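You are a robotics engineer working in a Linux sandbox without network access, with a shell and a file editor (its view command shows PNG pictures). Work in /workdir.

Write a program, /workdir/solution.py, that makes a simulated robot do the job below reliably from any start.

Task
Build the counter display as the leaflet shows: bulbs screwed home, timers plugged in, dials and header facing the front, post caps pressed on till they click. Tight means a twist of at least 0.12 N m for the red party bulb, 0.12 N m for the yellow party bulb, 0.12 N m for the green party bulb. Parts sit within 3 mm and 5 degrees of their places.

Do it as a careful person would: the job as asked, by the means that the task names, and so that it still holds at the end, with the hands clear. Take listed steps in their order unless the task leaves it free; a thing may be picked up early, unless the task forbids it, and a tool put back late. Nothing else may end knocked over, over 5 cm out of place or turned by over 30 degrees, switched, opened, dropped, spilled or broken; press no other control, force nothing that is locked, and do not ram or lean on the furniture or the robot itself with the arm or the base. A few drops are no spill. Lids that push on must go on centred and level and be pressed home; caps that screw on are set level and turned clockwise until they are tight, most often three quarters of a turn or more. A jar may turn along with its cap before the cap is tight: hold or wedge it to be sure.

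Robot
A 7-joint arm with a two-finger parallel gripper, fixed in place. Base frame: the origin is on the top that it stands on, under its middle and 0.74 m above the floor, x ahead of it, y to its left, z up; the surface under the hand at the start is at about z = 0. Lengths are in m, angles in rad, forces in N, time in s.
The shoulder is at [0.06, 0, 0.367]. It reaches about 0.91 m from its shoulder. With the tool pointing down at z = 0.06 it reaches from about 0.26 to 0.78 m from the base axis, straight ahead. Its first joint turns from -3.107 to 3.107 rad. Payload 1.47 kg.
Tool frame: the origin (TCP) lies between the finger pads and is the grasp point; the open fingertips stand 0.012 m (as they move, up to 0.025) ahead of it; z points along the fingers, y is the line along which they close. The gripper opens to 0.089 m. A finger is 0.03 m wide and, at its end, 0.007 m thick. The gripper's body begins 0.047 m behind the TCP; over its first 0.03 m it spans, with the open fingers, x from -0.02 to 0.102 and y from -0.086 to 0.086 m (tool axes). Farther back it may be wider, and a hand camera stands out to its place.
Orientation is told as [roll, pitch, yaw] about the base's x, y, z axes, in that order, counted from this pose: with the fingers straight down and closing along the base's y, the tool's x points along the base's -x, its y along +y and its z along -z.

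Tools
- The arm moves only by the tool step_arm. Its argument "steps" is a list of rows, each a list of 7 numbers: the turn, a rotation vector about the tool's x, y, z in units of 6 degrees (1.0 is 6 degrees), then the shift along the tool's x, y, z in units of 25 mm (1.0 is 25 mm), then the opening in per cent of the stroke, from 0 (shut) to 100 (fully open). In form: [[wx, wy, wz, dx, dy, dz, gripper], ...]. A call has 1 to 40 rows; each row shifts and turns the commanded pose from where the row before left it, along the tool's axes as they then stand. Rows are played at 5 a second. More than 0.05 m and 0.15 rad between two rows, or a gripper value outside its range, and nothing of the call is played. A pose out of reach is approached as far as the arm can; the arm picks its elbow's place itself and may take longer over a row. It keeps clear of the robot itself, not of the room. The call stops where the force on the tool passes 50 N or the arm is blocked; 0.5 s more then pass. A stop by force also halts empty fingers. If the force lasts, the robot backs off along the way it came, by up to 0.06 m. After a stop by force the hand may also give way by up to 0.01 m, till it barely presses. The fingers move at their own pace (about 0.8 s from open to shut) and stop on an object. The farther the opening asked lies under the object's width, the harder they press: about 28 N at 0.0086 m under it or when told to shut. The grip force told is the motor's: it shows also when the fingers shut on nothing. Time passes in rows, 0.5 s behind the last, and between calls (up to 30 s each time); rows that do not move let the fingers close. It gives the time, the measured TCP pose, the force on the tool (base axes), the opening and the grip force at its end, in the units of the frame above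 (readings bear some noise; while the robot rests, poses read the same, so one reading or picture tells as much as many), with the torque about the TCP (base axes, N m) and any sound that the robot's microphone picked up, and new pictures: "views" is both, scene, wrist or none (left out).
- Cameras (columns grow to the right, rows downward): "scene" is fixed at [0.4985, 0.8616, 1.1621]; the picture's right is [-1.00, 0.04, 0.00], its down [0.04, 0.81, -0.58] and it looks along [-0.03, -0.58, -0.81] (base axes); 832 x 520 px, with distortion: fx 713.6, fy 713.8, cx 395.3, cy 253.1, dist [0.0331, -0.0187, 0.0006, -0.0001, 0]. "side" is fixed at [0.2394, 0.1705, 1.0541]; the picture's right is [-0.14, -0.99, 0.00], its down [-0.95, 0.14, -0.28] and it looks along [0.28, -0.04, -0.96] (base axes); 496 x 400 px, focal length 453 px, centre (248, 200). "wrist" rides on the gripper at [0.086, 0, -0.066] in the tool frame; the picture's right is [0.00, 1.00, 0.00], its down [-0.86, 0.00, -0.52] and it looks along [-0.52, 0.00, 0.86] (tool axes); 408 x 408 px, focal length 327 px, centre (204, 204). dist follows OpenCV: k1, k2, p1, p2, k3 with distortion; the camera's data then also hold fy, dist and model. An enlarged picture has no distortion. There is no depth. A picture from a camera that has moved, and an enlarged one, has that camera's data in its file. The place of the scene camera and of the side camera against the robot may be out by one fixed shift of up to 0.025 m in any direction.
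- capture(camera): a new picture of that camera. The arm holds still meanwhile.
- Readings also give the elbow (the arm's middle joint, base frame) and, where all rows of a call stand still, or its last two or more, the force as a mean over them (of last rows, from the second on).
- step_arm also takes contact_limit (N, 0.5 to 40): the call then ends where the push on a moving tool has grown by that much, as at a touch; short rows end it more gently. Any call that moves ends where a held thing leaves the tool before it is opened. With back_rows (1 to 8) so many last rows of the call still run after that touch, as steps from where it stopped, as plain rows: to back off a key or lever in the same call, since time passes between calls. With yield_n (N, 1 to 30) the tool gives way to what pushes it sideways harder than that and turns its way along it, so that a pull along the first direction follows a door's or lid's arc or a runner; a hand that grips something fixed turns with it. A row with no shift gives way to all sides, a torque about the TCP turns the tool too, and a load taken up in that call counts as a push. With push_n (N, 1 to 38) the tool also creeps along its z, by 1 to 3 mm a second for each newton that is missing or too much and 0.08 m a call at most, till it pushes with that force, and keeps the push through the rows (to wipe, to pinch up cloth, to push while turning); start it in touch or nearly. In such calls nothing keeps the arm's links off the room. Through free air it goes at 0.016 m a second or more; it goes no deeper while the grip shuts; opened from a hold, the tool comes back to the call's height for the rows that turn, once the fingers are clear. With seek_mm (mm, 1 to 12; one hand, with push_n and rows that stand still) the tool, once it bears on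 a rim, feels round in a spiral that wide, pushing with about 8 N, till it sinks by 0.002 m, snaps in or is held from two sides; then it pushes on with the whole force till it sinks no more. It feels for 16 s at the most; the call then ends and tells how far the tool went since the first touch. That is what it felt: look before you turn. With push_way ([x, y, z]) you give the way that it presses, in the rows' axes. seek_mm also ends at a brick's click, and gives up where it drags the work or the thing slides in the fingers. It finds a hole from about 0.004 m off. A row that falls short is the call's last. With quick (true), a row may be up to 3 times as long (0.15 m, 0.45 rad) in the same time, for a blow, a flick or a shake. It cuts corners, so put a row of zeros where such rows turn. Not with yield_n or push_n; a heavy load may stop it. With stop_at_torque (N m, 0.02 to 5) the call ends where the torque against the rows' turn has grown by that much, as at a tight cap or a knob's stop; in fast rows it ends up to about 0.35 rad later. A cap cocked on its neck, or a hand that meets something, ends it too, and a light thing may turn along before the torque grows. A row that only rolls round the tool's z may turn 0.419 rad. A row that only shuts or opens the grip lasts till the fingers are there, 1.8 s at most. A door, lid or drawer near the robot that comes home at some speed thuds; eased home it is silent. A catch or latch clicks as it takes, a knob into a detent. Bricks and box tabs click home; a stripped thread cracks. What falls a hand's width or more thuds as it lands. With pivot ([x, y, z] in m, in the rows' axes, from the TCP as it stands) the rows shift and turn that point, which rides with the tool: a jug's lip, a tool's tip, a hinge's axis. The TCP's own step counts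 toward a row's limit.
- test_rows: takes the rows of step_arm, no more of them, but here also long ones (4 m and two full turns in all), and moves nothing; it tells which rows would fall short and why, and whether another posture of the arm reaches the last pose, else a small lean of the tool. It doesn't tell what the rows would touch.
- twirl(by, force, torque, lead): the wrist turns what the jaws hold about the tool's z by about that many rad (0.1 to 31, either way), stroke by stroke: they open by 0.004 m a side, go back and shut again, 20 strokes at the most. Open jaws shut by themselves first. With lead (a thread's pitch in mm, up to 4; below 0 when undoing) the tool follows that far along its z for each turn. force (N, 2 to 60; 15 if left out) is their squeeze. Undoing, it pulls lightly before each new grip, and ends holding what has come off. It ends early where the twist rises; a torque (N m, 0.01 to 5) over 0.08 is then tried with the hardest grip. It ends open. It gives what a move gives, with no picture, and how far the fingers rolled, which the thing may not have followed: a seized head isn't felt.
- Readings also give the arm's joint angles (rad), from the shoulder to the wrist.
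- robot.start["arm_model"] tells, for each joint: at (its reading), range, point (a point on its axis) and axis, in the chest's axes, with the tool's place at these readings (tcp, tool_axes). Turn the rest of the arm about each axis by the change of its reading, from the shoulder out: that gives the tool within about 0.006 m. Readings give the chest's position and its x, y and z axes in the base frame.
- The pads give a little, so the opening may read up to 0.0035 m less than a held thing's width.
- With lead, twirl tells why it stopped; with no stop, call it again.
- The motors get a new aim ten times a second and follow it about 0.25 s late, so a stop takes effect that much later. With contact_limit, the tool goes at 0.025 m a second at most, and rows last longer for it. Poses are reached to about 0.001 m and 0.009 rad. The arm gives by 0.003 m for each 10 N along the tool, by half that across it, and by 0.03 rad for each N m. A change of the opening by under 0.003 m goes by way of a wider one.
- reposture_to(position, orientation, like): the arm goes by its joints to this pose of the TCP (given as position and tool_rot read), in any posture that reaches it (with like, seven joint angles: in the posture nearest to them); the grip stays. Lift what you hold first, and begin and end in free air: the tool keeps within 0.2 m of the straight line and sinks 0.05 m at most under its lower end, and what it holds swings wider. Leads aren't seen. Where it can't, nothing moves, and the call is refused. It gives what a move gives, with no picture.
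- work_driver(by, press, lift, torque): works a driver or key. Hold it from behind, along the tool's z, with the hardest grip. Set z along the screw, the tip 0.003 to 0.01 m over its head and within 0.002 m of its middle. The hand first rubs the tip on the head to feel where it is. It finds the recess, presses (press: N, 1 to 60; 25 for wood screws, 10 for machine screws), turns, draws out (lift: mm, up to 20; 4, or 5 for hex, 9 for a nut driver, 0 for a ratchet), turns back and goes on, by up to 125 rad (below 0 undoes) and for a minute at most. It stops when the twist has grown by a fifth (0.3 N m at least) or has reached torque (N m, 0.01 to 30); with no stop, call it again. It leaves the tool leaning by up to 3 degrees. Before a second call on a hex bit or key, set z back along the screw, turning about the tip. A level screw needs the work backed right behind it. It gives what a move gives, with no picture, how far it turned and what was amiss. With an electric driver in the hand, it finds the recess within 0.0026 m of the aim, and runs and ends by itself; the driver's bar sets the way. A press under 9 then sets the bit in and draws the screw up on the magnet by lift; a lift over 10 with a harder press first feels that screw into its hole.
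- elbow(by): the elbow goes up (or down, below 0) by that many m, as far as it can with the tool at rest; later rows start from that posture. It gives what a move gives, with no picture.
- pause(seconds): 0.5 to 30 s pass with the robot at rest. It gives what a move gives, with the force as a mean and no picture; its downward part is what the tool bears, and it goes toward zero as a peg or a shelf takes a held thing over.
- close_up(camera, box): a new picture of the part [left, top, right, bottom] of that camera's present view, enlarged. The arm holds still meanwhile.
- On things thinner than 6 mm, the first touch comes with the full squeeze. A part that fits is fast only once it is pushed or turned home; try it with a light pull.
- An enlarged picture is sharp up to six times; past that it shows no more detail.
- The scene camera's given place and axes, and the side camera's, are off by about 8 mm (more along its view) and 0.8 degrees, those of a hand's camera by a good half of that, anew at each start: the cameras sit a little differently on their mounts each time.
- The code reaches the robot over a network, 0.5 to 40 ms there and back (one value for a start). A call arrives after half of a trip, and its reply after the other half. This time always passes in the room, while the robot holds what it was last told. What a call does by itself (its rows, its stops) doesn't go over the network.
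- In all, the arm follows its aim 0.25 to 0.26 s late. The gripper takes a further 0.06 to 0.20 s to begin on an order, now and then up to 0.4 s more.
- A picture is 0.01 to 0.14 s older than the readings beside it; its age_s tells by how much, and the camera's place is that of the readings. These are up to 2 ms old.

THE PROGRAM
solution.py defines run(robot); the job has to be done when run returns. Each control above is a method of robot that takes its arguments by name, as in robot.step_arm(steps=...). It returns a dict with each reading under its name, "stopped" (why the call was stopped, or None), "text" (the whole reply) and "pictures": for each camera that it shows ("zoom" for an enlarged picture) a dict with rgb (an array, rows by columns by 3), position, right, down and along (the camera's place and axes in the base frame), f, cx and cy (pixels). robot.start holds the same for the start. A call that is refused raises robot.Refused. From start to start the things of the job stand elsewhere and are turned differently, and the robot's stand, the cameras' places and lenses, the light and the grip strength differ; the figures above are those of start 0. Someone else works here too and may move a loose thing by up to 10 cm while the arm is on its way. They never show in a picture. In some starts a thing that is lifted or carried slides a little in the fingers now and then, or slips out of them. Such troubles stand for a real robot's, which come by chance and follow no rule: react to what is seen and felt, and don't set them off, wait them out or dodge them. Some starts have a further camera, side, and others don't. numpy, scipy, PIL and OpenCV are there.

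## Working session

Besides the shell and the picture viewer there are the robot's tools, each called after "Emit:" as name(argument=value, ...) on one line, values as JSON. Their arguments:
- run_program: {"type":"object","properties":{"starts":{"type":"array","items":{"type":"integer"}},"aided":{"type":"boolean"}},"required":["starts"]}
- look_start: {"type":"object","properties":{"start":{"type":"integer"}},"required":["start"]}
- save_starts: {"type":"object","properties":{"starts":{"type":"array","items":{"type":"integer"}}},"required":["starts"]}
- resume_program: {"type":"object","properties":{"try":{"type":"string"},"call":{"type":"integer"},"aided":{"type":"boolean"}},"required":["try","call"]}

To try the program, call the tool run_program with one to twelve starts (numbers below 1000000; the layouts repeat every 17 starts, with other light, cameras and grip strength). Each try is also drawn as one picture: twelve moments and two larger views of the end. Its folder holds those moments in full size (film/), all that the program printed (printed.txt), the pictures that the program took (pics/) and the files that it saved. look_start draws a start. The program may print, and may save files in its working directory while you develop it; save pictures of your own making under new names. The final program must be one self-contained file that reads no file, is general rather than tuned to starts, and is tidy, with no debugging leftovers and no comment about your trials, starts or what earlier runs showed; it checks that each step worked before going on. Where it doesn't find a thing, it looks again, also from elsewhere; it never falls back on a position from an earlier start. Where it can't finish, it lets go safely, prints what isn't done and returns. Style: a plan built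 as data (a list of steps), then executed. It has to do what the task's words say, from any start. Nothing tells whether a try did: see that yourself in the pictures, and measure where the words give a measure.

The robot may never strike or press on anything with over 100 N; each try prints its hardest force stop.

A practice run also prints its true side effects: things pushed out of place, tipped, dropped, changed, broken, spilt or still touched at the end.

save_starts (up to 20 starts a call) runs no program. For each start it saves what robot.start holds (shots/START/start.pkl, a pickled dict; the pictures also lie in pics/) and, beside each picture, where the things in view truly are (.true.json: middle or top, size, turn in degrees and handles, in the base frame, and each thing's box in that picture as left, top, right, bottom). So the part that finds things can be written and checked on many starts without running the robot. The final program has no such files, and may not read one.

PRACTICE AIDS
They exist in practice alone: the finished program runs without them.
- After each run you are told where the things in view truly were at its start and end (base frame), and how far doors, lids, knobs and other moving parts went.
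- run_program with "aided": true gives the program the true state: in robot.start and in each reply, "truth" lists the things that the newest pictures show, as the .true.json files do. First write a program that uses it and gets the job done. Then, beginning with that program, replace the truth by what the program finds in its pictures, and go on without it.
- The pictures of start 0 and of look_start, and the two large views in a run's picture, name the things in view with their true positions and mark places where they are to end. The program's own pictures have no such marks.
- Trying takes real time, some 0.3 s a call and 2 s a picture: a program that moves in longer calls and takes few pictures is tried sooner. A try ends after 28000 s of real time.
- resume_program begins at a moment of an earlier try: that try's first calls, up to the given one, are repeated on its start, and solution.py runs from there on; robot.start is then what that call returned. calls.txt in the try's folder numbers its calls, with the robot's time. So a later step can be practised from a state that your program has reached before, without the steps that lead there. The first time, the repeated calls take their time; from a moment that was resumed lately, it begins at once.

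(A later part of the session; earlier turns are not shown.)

Emit:
run_program(starts=[200,201,202,203,204,205,206,207,208,209,210,211])

```text
start 200: the program ran to its end; ended at 765 s after 464 calls; force stops 0; side effects: none; picture: runs/050_start200/film.png
truly, at the start (base frame, m): grooved post middle [0.286, 0.645, 0.098], turned -90.0 degrees; grooved post middle [0.386, 0.645, 0.098], turned -90.0 degrees; header board middle [0.346, 0.715, 0.074], turned 0.0 degrees; red price ticket middle [0.371, 0.565, 0.027], turned -90.0 degrees; yellow price ticket middle [0.441, 0.565, 0.027], turned -90.0 degrees; green price ticket middle [0.301, 0.565, 0.027], turned -90.0 degrees; post cap middle [0.211, 0.63, 0.018], turned -90.0 degrees; post cap middle [0.226, 0.542, 0.018], turned 80.0 degrees; red party bulb middle [0.436, 0.082, 0.048], turned -90.0 degrees; yellow party bulb middle [0.236, 0.075, 0.048], turned -90.0 degrees; green party bulb middle [0.322, 0.095, 0.048], turned -124.0 degrees; dial timer middle [0.283, -0.001, 0.035], turned 178.0 degrees; dial timer middle [0.409, -0.017, 0.036], turned 24.0 degrees; display plinth middle [0.256, 0.32, 0.04], turned -90.0 degrees
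truly, at the end (base frame, m): grooved post middle [0.322, 0.439, 0.124], turned -90.0 degrees; grooved post middle [0.321, 0.2, 0.124], turned 89.0 degrees; header board middle [0.322, 0.32, 0.135], turned -90.0 degrees; red price ticket middle [0.19, 0.393, 0.053], turned -91.0 degrees; yellow price ticket middle [0.19, 0.321, 0.053], turned -90.0 degrees; green price ticket middle [0.189, 0.248, 0.053], turned -90.0 degrees; post cap middle [0.321, 0.2, 0.212], turned 179.0 degrees; post cap middle [0.322, 0.439, 0.212], turned 90.0 degrees; red party bulb middle [0.261, 0.392, 0.083], turned -50.0 degrees; yellow party bulb middle [0.261, 0.32, 0.083], turned -59.0 degrees; green party bulb middle [0.26, 0.248, 0.083], turned -84.0 degrees; dial timer middle [0.235, 0.469, 0.066], turned -90.0 degrees; dial timer middle [0.233, 0.173, 0.066], turned -90.0 degrees; display plinth middle [0.256, 0.32, 0.04], turned -90.0 degrees; display kit board middle [0.326, 0.32, 0.019], turned -90.0 degrees
The display is built.

start 201: the program ran to its end; ended at 748 s after 479 calls; force stops 0; side effects: none; picture: runs/050_start201/film.png
truly, at the start (base frame, m): grooved post middle [0.286, 0.345, 0.098], turned -90.0 degrees; grooved post middle [0.386, 0.345, 0.098], turned -90.0 degrees; header board middle [0.346, 0.415, 0.074], turned 0.0 degrees; red price ticket middle [0.371, 0.265, 0.027], turned -90.0 degrees; yellow price ticket middle [0.441, 0.265, 0.027], turned -90.0 degrees; green price ticket middle [0.301, 0.265, 0.027], turned -90.0 degrees; post cap middle [0.231, 0.336, 0.018], turned -117.0 degrees; post cap middle [0.211, 0.26, 0.018], turned -90.0 degrees; red party bulb middle [0.432, -0.241, 0.048], turned 42.0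 degrees; yellow party bulb middle [0.236, -0.225, 0.048], turned -90.0 degrees; green party bulb middle [0.312, -0.244, 0.048], turned 47.0 degrees; dial timer middle [0.271, -0.34, 0.04], turned -90.0 degrees; dial timer middle [0.401, -0.34, 0.04], turned -90.0 degrees; shipping label middle [0.243, 0.565, 0.075], turned -90.0 degrees; label feeder middle [0.269, 0.565, 0.038], turned -90.0 degrees
truly, at the end (base frame, m): grooved post middle [0.319, 0.14, 0.124], turned -90.0 degrees; grooved post middle [0.32, -0.099, 0.124], turned 90.0 degrees; header board middle [0.32, 0.021, 0.135], turned -90.0 degrees; red price ticket middle [0.187, 0.092, 0.053], turned 91.0 degrees; yellow price ticket middle [0.188, 0.02, 0.053], turned -90.0 degrees; green price ticket middle [0.188, -0.052, 0.053], turned -90.0 degrees; post cap middle [0.319, 0.14, 0.212], turned -90.0 degrees; post cap middle [0.32, -0.099, 0.212], turned -180.0 degrees; red party bulb middle [0.258, 0.092, 0.083], turned 95.0 degrees; yellow party bulb middle [0.259, 0.02, 0.083], turned -27.0 degrees; green party bulb middle [0.259, -0.052, 0.083], turned 60.0 degrees; dial timer middle [0.232, -0.127, 0.066], turned -90.0 degrees; dial timer middle [0.231, 0.169, 0.067], turned -90.0 degrees; display plinth middle [0.254, 0.02, 0.04], turned -90.0 degrees; display kit board middle [0.326, 0.02, 0.019], turned -90.0 degrees; display leaflet middle [0.596, 0.02, 0.133], turned -90.0 degrees
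The display is built.

start 202: the program ran to its end; ended at 750 s after 475 calls; force stops 0; side effects: none; picture: runs/050_start202/film.png
truly, at the start (base frame, m): grooved post middle [0.286, 0.645, 0.098], turned -90.0 degrees; grooved post middle [0.386, 0.645, 0.098], turned -90.0 degrees; header board middle [0.346, 0.715, 0.074], turned 0.0 degrees; red price ticket middle [0.371, 0.565, 0.027], turned -90.0 degrees; yellow price ticket middle [0.441, 0.565, 0.027], turned -90.0 degrees; green price ticket middle [0.301, 0.565, 0.027], turned -90.0 degrees; post cap middle [0.199, 0.616, 0.018], turned 151.0 degrees; post cap middle [0.211, 0.56, 0.018], turned -90.0 degrees; red party bulb middle [0.416, 0.075, 0.048], turned -90.0 degrees; yellow party bulb middle [0.236, 0.075, 0.048], turned -90.0 degrees; green party bulb middle [0.326, 0.075, 0.048], turned -90.0 degrees; dial timer middle [0.275, -0.016, 0.038], turned -5.0 degrees; dial timer middle [0.404, -0.015, 0.035], turned 38.0 degrees; display plinth middle [0.256, 0.32, 0.04], turned -90.0 degrees; display kit board middle [0.326, 0.32, 0.019], turned -90.0 degrees; display leaflet middle [0.596, 0.32, 0.133], turned -90.0 degrees
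truly, at the end (base frame, m): grooved post middle [0.323, 0.439, 0.124], turned -90.0 degrees; grooved post middle [0.323, 0.199, 0.124], turned 90.0 degrees; header board middle [0.322, 0.32, 0.135], turned -90.0 degrees; red price ticket middle [0.191, 0.392, 0.053], turned -90.0 degrees; yellow price ticket middle [0.191, 0.319, 0.053], turned -90.0 degrees; green price ticket middle [0.19, 0.247, 0.053], turned -90.0 degrees; post cap middle [0.323, 0.439, 0.212], turned 90.0 degrees; post cap middle [0.323, 0.199, 0.212], turned -179.0 degrees; red party bulb middle [0.261, 0.392, 0.083], turned -26.0 degrees; yellow party bulb middle [0.261, 0.32, 0.083], turned -58.0 degrees; green party bulb middle [0.261, 0.248, 0.083], turned -59.0 degrees; dial timer middle [0.234, 0.172, 0.066], turned -90.0 degrees; dial timer middle [0.234, 0.468, 0.066], turned -90.0 degrees; display plinth middle [0.256, 0.32, 0.04], turned -90.0 degrees; display kit board middle [0.326, 0.32, 0.019], turned -90.0 degrees
press on the right cap: the part has left the fingers
The display is built.

start 203: the program ran to its end; ended at 889 s after 544 calls; force stops 0; side effects: none; picture: runs/050_start203/film.png
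truly, at the start (base frame, m): grooved post middle [0.694, 0.289, 0.098], turned -135.0 degrees; grooved post middle [0.764, 0.218, 0.098], turned -135.0 degrees; header board middle [0.786, 0.296, 0.074], turned -45.0 degrees; red price ticket middle [0.697, 0.172, 0.027], turned -135.0 degrees; yellow price ticket middle [0.747, 0.123, 0.027], turned -135.0 degrees; green price ticket middle [0.648, 0.222, 0.027], turned -135.0 degrees; post cap middle [0.654, 0.33, 0.018], turned -10.0 degrees; post cap middle [0.581, 0.282, 0.018], turned -135.0 degrees; red party bulb middle [0.383, -0.206, 0.048], turned -135.0 degrees; yellow party bulb middle [0.27, -0.062, 0.048], turned -60.0 degrees; green party bulb middle [0.319, -0.142, 0.048], turned -135.0 degrees; dial timer middle [0.199, -0.185, 0.04], turned -135.0 degrees; dial timer middle [0.306, -0.267, 0.04], turned -138.0 degrees; display leaflet middle [0.683, -0.16, 0.133], turned -135.0 degrees; display plinth middle [0.443, 0.081, 0.04], turned -135.0 degrees; display kit board middle [0.492, 0.031, 0.019], turned -135.0 degrees
truly, at the end (base frame, m): grooved post middle [0.573, 0.118, 0.124], turned -135.0 degrees; grooved post middle [0.403, -0.051, 0.124], turned 45.0 degrees; header board middle [0.488, 0.034, 0.135], turned -135.0 degrees; red price ticket middle [0.446, 0.178, 0.053], turned -135.0 degrees; yellow price ticket middle [0.395, 0.127, 0.053], turned -135.0 degrees; green price ticket middle [0.344, 0.076, 0.053], turned -135.0 degrees; post cap middle [0.573, 0.118, 0.212], turned 45.0 degrees; post cap middle [0.403, -0.051, 0.212], turned 135.0 degrees; red party bulb middle [0.496, 0.127, 0.083], turned -73.0 degrees; yellow party bulb middle [0.445, 0.077, 0.083], turned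 -31.0 degrees; green party bulb middle [0.394, 0.026, 0.083], turned -102.0 degrees; dial timer middle [0.321, -0.009, 0.066], turned -135.0 degrees; dial timer middle [0.532, 0.201, 0.066], turned -135.0 degrees; display plinth middle [0.442, 0.08, 0.04], turned -135.0 degrees; display kit board middle [0.492, 0.031, 0.019], turned -135.0 degrees
stand up the right post: the part has left the fingers
stand up the right post: it does not sit in its place
press on the left cap: the part has left the fingers
press on the left cap: the fingers did not close on the part
press on the right cap: the fingers did not close on the part
The display is built.

start 204: the program ran to its end; ended at 694 s after 442 calls; force stops 0; side effects: none; picture: runs/050_start204/film.png
truly, at the start (base frame, m): grooved post middle [0.694, 0.289, 0.098], turned -135.0 degrees; grooved post middle [0.764, 0.218, 0.098], turned -135.0 degrees; header board middle [0.786, 0.296, 0.074], turned -45.0 degrees; red price ticket middle [0.697, 0.172, 0.027], turned -135.0 degrees; yellow price ticket middle [0.747, 0.123, 0.027], turned -135.0 degrees; green price ticket middle [0.648, 0.222, 0.027], turned -135.0 degrees; post cap middle [0.63, 0.331, 0.018], turned -135.0 degrees; post cap middle [0.581, 0.282, 0.018], turned -135.0 degrees; red party bulb middle [0.372, -0.224, 0.048], turned -34.0 degrees; yellow party bulb middle [0.255, -0.079, 0.048], turned -135.0 degrees; green party bulb middle [0.319, -0.142, 0.048], turned -135.0 degrees; dial timer middle [0.199, -0.185, 0.04], turned -135.0 degrees; dial timer middle [0.291, -0.277, 0.04], turned -135.0 degrees; display plinth middle [0.443, 0.081, 0.04], turned -135.0 degrees; display kit board middle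 [0.492, 0.031, 0.019], turned -135.0 degrees; display leaflet middle [0.698, -0.152, 0.133], turned -135.0 degrees
truly, at the end (base frame, m): grooved post middle [0.574, 0.118, 0.124], turned -135.0 degrees; grooved post middle [0.403, -0.051, 0.124], turned 45.0 degrees; header board middle [0.489, 0.034, 0.135], turned -135.0 degrees; red price ticket middle [0.446, 0.179, 0.053], turned -135.0 degrees; yellow price ticket middle [0.395, 0.127, 0.053], turned -135.0 degrees; green price ticket middle [0.344, 0.077, 0.053], turned -135.0 degrees; post cap middle [0.403, -0.051, 0.212], turned -135.0 degrees; post cap middle [0.574, 0.118, 0.212], turned 135.0 degrees; red party bulb middle [0.496, 0.128, 0.083], turned 7.0 degrees; yellow party bulb middle [0.445, 0.077, 0.083], turned -103.0 degrees; green party bulb middle [0.394, 0.026, 0.083], turned -103.0 degrees; dial timer middle [0.322, -0.008, 0.067], turned -135.0 degrees; dial timer middle [0.532, 0.201, 0.066], turned -135.0 degrees; display plinth middle [0.442, 0.08, 0.04], turned -135.0 degrees; display kit board middle [0.492, 0.031, 0.019], turned -135.0 degrees
The display is built.

start 205: the program ran to its end; ended at 720 s after 459 calls; force stops 0; side effects: none; picture: runs/050_start205/film.png
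truly, at the start (base frame, m): grooved post middle [0.694, 0.289, 0.098], turned -135.0 degrees; grooved post middle [0.764, 0.218, 0.098], turned -135.0 degrees; header board middle [0.786, 0.296, 0.074], turned -45.0 degrees; red price ticket middle [0.697, 0.172, 0.027], turned -135.0 degrees; yellow price ticket middle [0.747, 0.123, 0.027], turned -135.0 degrees; green price ticket middle [0.648, 0.222, 0.027], turned -135.0 degrees; post cap middle [0.63, 0.331, 0.018], turned -135.0 degrees; post cap middle [0.583, 0.262, 0.018], turned -3.0 degrees; red party bulb middle [0.378, -0.227, 0.048], turned -43.0 degrees; yellow party bulb middle [0.255, -0.079, 0.048], turned -135.0 degrees; green party bulb middle [0.319, -0.142, 0.048], turned -135.0 degrees; dial timer middle [0.199, -0.185, 0.04], turned -135.0 degrees; dial timer middle [0.291, -0.277, 0.04], turned -135.0 degrees; display plinth middle [0.443, 0.081, 0.04], turned -135.0 degrees
truly, at the end (base frame, m): grooved post middle [0.573, 0.118, 0.124], turned -135.0 degrees; grooved post middle [0.403, -0.051, 0.124], turned 45.0 degrees; header board middle [0.488, 0.034, 0.135], turned -135.0 degrees; red price ticket middle [0.446, 0.178, 0.053], turned -136.0 degrees; yellow price ticket middle [0.394, 0.127, 0.053], turned -135.0 degrees; green price ticket middle [0.344, 0.076, 0.053], turned -135.0 degrees; post cap middle [0.573, 0.118, 0.212], turned -135.0 degrees; post cap middle [0.403, -0.051, 0.212], turned -45.0 degrees; red party bulb middle [0.496, 0.127, 0.083], turned 5.0 degrees; yellow party bulb middle [0.445, 0.077, 0.083], turned -103.0 degrees; green party bulb middle [0.394, 0.026, 0.083], turned -103.0 degrees; dial timer middle [0.321, -0.008, 0.066], turned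 -135.0 degrees; dial timer middle [0.531, 0.201, 0.066], turned -135.0 degrees; display plinth middle [0.441, 0.08, 0.04], turned -135.0 degrees; display kit board middle [0.492, 0.031, 0.019], turned -135.0 degrees
The display is built.

start 206: the program ran to its end; ended at 833 s after 517 calls; force stops 0; side effects: none; picture: runs/050_start206/film.png
truly, at the start (base frame, m): grooved post middle [0.286, 0.445, 0.098], turned -90.0 degrees; grooved post middle [0.386, 0.445, 0.098], turned -90.0 degrees; header board middle [0.346, 0.515, 0.074], turned 0.0 degrees; red price ticket middle [0.371, 0.365, 0.027], turned -90.0 degrees; yellow price ticket middle [0.441, 0.365, 0.027], turned -90.0 degrees; green price ticket middle [0.301, 0.365, 0.027], turned -90.0 degrees; post cap middle [0.211, 0.43, 0.018], turned -90.0 degrees; post cap middle [0.206, 0.375, 0.018], turned 6.0 degrees; red party bulb middle [0.425, -0.144, 0.048], turned -33.0 degrees; yellow party bulb middle [0.236, -0.125, 0.048], turned -90.0 degrees; green party bulb middle [0.326, -0.125, 0.048], turned -90.0 degrees; dial timer middle [0.271, -0.24, 0.04], turned -90.0 degrees; dial timer middle [0.395, -0.255, 0.04], turned -45.0 degrees; display plinth middle [0.256, 0.12, 0.04], turned -90.0 degrees; display kit board middle [0.326, 0.12, 0.019], turned -90.0 degrees; display leaflet middle [0.596, 0.12, 0.133], turned -90.0 degrees
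truly, at the end (base frame, m): grooved post middle [0.321, 0.239, 0.124], turned -90.0 degrees; grooved post middle [0.321, 0.0, 0.124], turned 90.0 degrees; header board middle [0.321, 0.12, 0.135], turned -90.0 degrees; red price ticket middle [0.189, 0.191, 0.053], turned -90.0 degrees; yellow price ticket middle [0.189, 0.12, 0.053], turned -90.0 degrees; green price ticket middle [0.189, 0.047, 0.053], turned -90.0 degrees; post cap middle [0.321, 0.239, 0.212], turned -90.0 degrees; post cap middle [0.321, 0.0, 0.212], turned -90.0 degrees; red party bulb middle [0.26, 0.192, 0.083], turned 44.0 degrees; yellow party bulb middle [0.26, 0.12, 0.083], turned -27.0 degrees; green party bulb middle [0.26, 0.048, 0.083], turned -71.0 degrees; dial timer middle [0.233, 0.268, 0.066], turned -90.0 degrees; dial timer middle [0.233, -0.029, 0.066], turned -90.0 degrees; display plinth middle [0.255, 0.12, 0.04], turned -90.0 degrees; display kit board middle [0.326, 0.12, 0.019], turned -90.0 degrees; display leaflet middle [0.596, 0.12, 0.133], turned -90.0 degrees
stand up the right post: the part has left the fingers
stand up the right post: it does not sit in its place
The display is built.

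start 207: the program ran to its end; ended at 1038 s after 714 calls; force stops 0; side effects: none; picture: runs/050_start207/film.png
truly, at the start (base frame, m): grooved post middle [0.286, 0.645, 0.098], turned -90.0 degrees; grooved post middle [0.386, 0.645, 0.098], turned -90.0 degrees; header board middle [0.346, 0.715, 0.074], turned 0.0 degrees; red price ticket middle [0.371, 0.565, 0.027], turned -90.0 degrees; yellow price ticket middle [0.441, 0.565, 0.027], turned -90.0 degrees; green price ticket middle [0.301, 0.565, 0.027], turned -90.0 degrees; post cap middle [0.211, 0.63, 0.018], turned -90.0 degrees; post cap middle [0.211, 0.56, 0.018], turned -90.0 degrees; red party bulb middle [0.436, 0.068, 0.048], turned 159.0 degrees; yellow party bulb middle [0.236, 0.08, 0.048], turned -89.0 degrees; green party bulb middle [0.326, 0.075, 0.048], turned -90.0 degrees; dial timer middle [0.254, 0.032, 0.035], turned 126.0 degrees; dial timer middle [0.398, -0.031, 0.04], turned 12.0 degrees; display plinth middle [0.256, 0.32, 0.04], turned -90.0 degrees; display kit board middle [0.326, 0.32, 0.019], turned -90.0 degrees
truly, at the end (base frame, m): grooved post middle [0.322, 0.44, 0.124], turned -90.0 degrees; grooved post middle [0.321, 0.2, 0.124], turned 90.0 degrees; header board middle [0.322, 0.32, 0.135], turned -90.0 degrees; red price ticket middle [0.19, 0.392, 0.053], turned -90.0 degrees; yellow price ticket middle [0.189, 0.32, 0.053], turned -90.0 degrees; green price ticket middle [0.189, 0.249, 0.053], turned -90.0 degrees; post cap middle [0.321, 0.2, 0.212], turned -180.0 degrees; post cap middle [0.322, 0.44, 0.212], turned -90.0 degrees; red party bulb middle [0.261, 0.392, 0.083], turned -138.0 degrees; yellow party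 bulb middle [0.261, 0.32, 0.083], turned -89.0 degrees; green party bulb middle [0.261, 0.248, 0.083], turned -59.0 degrees; dial timer middle [0.234, 0.173, 0.066], turned -90.0 degrees; dial timer middle [0.234, 0.469, 0.066], turned -90.0 degrees; display plinth middle [0.256, 0.32, 0.04], turned -90.0 degrees; display kit board middle [0.326, 0.32, 0.019], turned -90.0 degrees
plug in the left timer: the part has left the fingers
slot in the yellow ticket: the part has left the fingers
slot in the yellow ticket: the part has left the fingers
slide in the header: it does not find its grooves
slide in the header: it does not find its grooves
The display is built.

start 208: the program ran to its end; ended at 802 s after 513 calls; force stops 0; side effects: none; picture: runs/050_start208/film.png
truly, at the start (base frame, m): grooved post middle [0.286, 0.445, 0.098], turned -90.0 degrees; grooved post middle [0.386, 0.445, 0.098], turned -90.0 degrees; header board middle [0.346, 0.515, 0.074], turned 0.0 degrees; red price ticket middle [0.371, 0.365, 0.027], turned -90.0 degrees; yellow price ticket middle [0.441, 0.365, 0.027], turned -90.0 degrees; green price ticket middle [0.301, 0.365, 0.027], turned -90.0 degrees; post cap middle [0.218, 0.443, 0.018], turned 75.0 degrees; post cap middle [0.22, 0.342, 0.018], turned -111.0 degrees; red party bulb middle [0.416, -0.125, 0.048], turned -90.0 degrees; yellow party bulb middle [0.236, -0.125, 0.048], turned -90.0 degrees; green party bulb middle [0.326, -0.125, 0.048], turned -90.0 degrees; dial timer middle [0.271, -0.24, 0.04], turned -90.0 degrees; dial timer middle [0.39, -0.213, 0.036], turned 171.0 degrees; display plinth middle [0.256, 0.12, 0.04], turned -90.0 degrees; display kit board middle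 [0.326, 0.12, 0.019], turned -90.0 degrees; display leaflet middle [0.597, 0.118, 0.133], turned -90.0 degrees
truly, at the end (base frame, m): grooved post middle [0.319, 0.24, 0.124], turned -90.0 degrees; grooved post middle [0.321, 0.0, 0.124], turned 90.0 degrees; header board middle [0.32, 0.119, 0.135], turned -89.0 degrees; red price ticket middle [0.187, 0.19, 0.053], turned -90.0 degrees; yellow price ticket middle [0.188, 0.118, 0.053], turned -90.0 degrees; green price ticket middle [0.189, 0.046, 0.053], turned -90.0 degrees; post cap middle [0.319, 0.24, 0.212], turned 1.0 degrees; post cap middle [0.321, 0.0, 0.212], turned -180.0 degrees; red party bulb middle [0.259, 0.191, 0.083], turned -28.0 degrees; yellow party bulb middle [0.259, 0.119, 0.083], turned -28.0 degrees; green party bulb middle [0.26, 0.047, 0.083], turned -59.0 degrees; dial timer middle [0.231, 0.268, 0.066], turned -90.0 degrees; dial timer middle [0.233, -0.03, 0.066], turned -90.0 degrees; display plinth middle [0.254, 0.119, 0.04], turned -90.0 degrees; display kit board middle [0.326, 0.12, 0.019], turned -90.0 degrees; display leaflet middle [0.597, 0.118, 0.133], turned -90.0 degrees
stand up the right post: the part has left the fingers
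stand up the right post: the part has left the fingers
Not done: stand up the right post

start 209: the program ran to its end; ended at 730 s after 464 calls; force stops 0; side effects: none; picture: runs/050_start209/film.png
truly, at the start (base frame, m): grooved post middle [0.694, 0.289, 0.098], turned -135.0 degrees; grooved post middle [0.764, 0.218, 0.098], turned -135.0 degrees; header board middle [0.786, 0.296, 0.074], turned -45.0 degrees; red price ticket middle [0.697, 0.172, 0.027], turned -135.0 degrees; yellow price ticket middle [0.747, 0.123, 0.027], turned -135.0 degrees; green price ticket middle [0.648, 0.222, 0.027], turned -135.0 degrees; post cap middle [0.63, 0.332, 0.018], turned -135.0 degrees; post cap middle [0.581, 0.282, 0.018], turned -135.0 degrees; red party bulb middle [0.372, -0.225, 0.048], turned -149.0 degrees; yellow party bulb middle [0.255, -0.079, 0.048], turned -135.0 degrees; green party bulb middle [0.319, -0.142, 0.048], turned -135.0 degrees; dial timer middle [0.199, -0.185, 0.04], turned -135.0 degrees; dial timer middle [0.291, -0.277, 0.04], turned -135.0 degrees; display plinth middle [0.443, 0.081, 0.04], turned -135.0 degrees; display kit board middle [0.492, 0.031, 0.019], turned -135.0 degrees; display leaflet middle [0.683, -0.16, 0.133], turned -135.0 degrees
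truly, at the end (base frame, m): grooved post middle [0.572, 0.118, 0.124], turned -136.0 degrees; grooved post middle [0.401, -0.051, 0.124], turned 45.0 degrees; header board middle [0.486, 0.033, 0.135], turned -135.0 degrees; red price ticket middle [0.445, 0.178, 0.053], turned -135.0 degrees; yellow price ticket middle [0.393, 0.127, 0.053], turned -135.0 degrees; green price ticket middle [0.342, 0.077, 0.053], turned -135.0 degrees; post cap middle [0.572, 0.118, 0.212], turned -136.0 degrees; post cap middle [0.401, -0.051, 0.212], turned 135.0 degrees; red party bulb middle [0.495, 0.127, 0.083], turned -97.0 degrees; yellow party bulb middle [0.444, 0.077, 0.083], turned -103.0 degrees; green party bulb middle [0.392, 0.026, 0.083], turned -104.0 degrees; dial timer middle [0.32, -0.007, 0.067], turned -135.0 degrees; dial timer middle [0.531, 0.201, 0.066], turned -135.0 degrees; display plinth middle [0.44, 0.08, 0.04], turned -135.0 degrees; display kit board middle [0.492, 0.031, 0.019], turned -135.0 degrees; display leaflet middle [0.683, -0.16, 0.133], turned -135.0 degrees
press on the right cap: the fingers did not close on the part
The display is built.

start 210: the program ran to its end; ended at 694 s after 441 calls; force stops 0; side effects: none; picture: runs/050_start210/film.png
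truly, at the start (base frame, m): grooved post middle [0.658, 0.254, 0.098], turned -135.0 degrees; grooved post middle [0.729, 0.183, 0.098], turned -135.0 degrees; header board middle [0.75, 0.261, 0.074], turned -45.0 degrees; red price ticket middle [0.662, 0.137, 0.027], turned -135.0 degrees; yellow price ticket middle [0.711, 0.088, 0.027], turned -135.0 degrees; green price ticket middle [0.612, 0.187, 0.027], turned -135.0 degrees; post cap middle [0.595, 0.296, 0.018], turned -135.0 degrees; post cap middle [0.545, 0.233, 0.018], turned -40.0 degrees; red party bulb middle [0.347, -0.241, 0.048], turned -135.0 degrees; yellow party bulb middle [0.22, -0.114, 0.048], turned -135.0 degrees; green party bulb middle [0.284, -0.178, 0.048], turned -135.0 degrees; dial timer middle [0.163, -0.22, 0.04], turned -135.0 degrees; dial timer middle [0.264, -0.314, 0.04], turned 11.0 degrees; display plinth middle [0.407, 0.045, 0.04], turned -135.0 degrees; display kit board middle [0.457, -0.004, 0.019], turned -135.0 degrees; display leaflet middle [0.647, -0.195, 0.133], turned -135.0 degrees
truly, at the end (base frame, m): grooved post middle [0.539, 0.083, 0.124], turned -135.0 degrees; grooved post middle [0.37, -0.087, 0.124], turned 45.0 degrees; header board middle [0.455, -0.002, 0.135], turned -135.0 degrees; red price ticket middle [0.412, 0.142, 0.053], turned -135.0 degrees; yellow price ticket middle [0.361, 0.091, 0.053], turned -135.0 degrees; green price ticket middle [0.311, 0.04, 0.053], turned -135.0 degrees; post cap middle [0.539, 0.083, 0.212], turned -135.0 degrees; post cap middle [0.37, -0.087, 0.212], turned -135.0 degrees; red party bulb middle [0.462, 0.092, 0.083], turned -72.0 degrees; yellow party bulb middle [0.411, 0.041, 0.083], turned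 -103.0 degrees; green party bulb middle [0.36, -0.01, 0.083], turned -102.0 degrees; dial timer middle [0.288, -0.044, 0.066], turned -135.0 degrees; dial timer middle [0.497, 0.165, 0.066], turned -135.0 degrees; display plinth middle [0.408, 0.045, 0.04], turned -135.0 degrees; display kit board middle [0.457, -0.004, 0.019], turned -135.0 degrees
The display is built.

start 211: the program ran to its end; ended at 2395 s after 1159 calls; force stops 0; side effects: none; picture: runs/050_start211/film.png
truly, at the start (base frame, m): grooved post middle [0.286, 0.145, 0.098], turned -90.0 degrees; grooved post middle [0.386, 0.145, 0.098], turned -90.0 degrees; header board middle [0.346, 0.215, 0.074], turned 0.0 degrees; red price ticket middle [0.371, 0.065, 0.027], turned -90.0 degrees; yellow price ticket middle [0.441, 0.065, 0.027], turned -90.0 degrees; green price ticket middle [0.301, 0.065, 0.027], turned -90.0 degrees; post cap middle [0.211, 0.13, 0.018], turned -90.0 degrees; post cap middle [0.211, 0.06, 0.018], turned -90.0 degrees; red party bulb middle [0.416, -0.425, 0.048], turned -90.0 degrees; yellow party bulb middle [0.254, -0.442, 0.048], turned -141.0 degrees; green party bulb middle [0.326, -0.425, 0.048], turned -90.0 degrees; dial timer middle [0.271, -0.54, 0.04], turned -90.0 degrees; dial timer middle [0.401, -0.54, 0.04], turned -90.0 degrees; display leaflet middle [0.596, -0.18, 0.133], turned -90.0 degrees; display kit board middle [0.326, -0.18, 0.019], turned -90.0 degrees; display plinth middle [0.256, -0.18, 0.04], turned -90.0 degrees
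truly, at the end (base frame, m): grooved post middle [0.32, -0.299, 0.124], turned 90.0 degrees; grooved post middle [0.321, -0.059, 0.124], turned -90.0 degrees; header board middle [0.41, 0.116, 0.032], turned -23.0 degrees; red price ticket middle [0.189, -0.107, 0.053], turned -90.0 degrees; yellow price ticket middle [0.189, -0.178, 0.053], turned -90.0 degrees; green price ticket middle [0.188, -0.25, 0.053], turned -90.0 degrees; post cap middle [0.211, 0.13, 0.018], turned -90.0 degrees; post cap middle [0.211, 0.06, 0.018], turned -90.0 degrees; red party bulb middle [0.26, -0.107, 0.083], turned 63.0 degrees; yellow party bulb middle [0.26, -0.179, 0.083], turned -105.0 degrees; green party bulb middle [0.26, -0.251, 0.083], turned -88.0 degrees; dial timer middle [0.233, -0.03, 0.066], turned -90.0 degrees; dial timer middle [0.233, -0.328, 0.067], turned -90.0 degrees; display plinth middle [0.255, -0.179, 0.04], turned -90.0 degrees; display kit board middle [0.326, -0.18, 0.019], turned -90.0 degrees
slide in the header: the part has left the fingers
slide in the header: it is nowhere to be seen
slide in the header: it is nowhere to be seen
slide in the header: it is nowhere to be seen
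slide in the header: it is nowhere to be seen
slide in the header: it is nowhere to be seen
slide in the header: it is nowhere to be seen
slide in the header: it is nowhere to be seen
slide in the header: it is nowhere to be seen
slide in the header: it is nowhere to be seen
slide in the header: it is nowhere to be seen
slide in the header: it is nowhere to be seen
slide in the header: it is nowhere to be seen
slide in the header: it is nowhere to be seen
slide in the header: it is nowhere to be seen
slide in the header: it is nowhere to be seen
slide in the header: it is nowhere to be seen
slide in the header: it is nowhere to be seen
slide in the header: it is nowhere to be seen
slide in the header: it is nowhere to be seen
Not done: slide in the header; press on the left cap; press on the right cap
```

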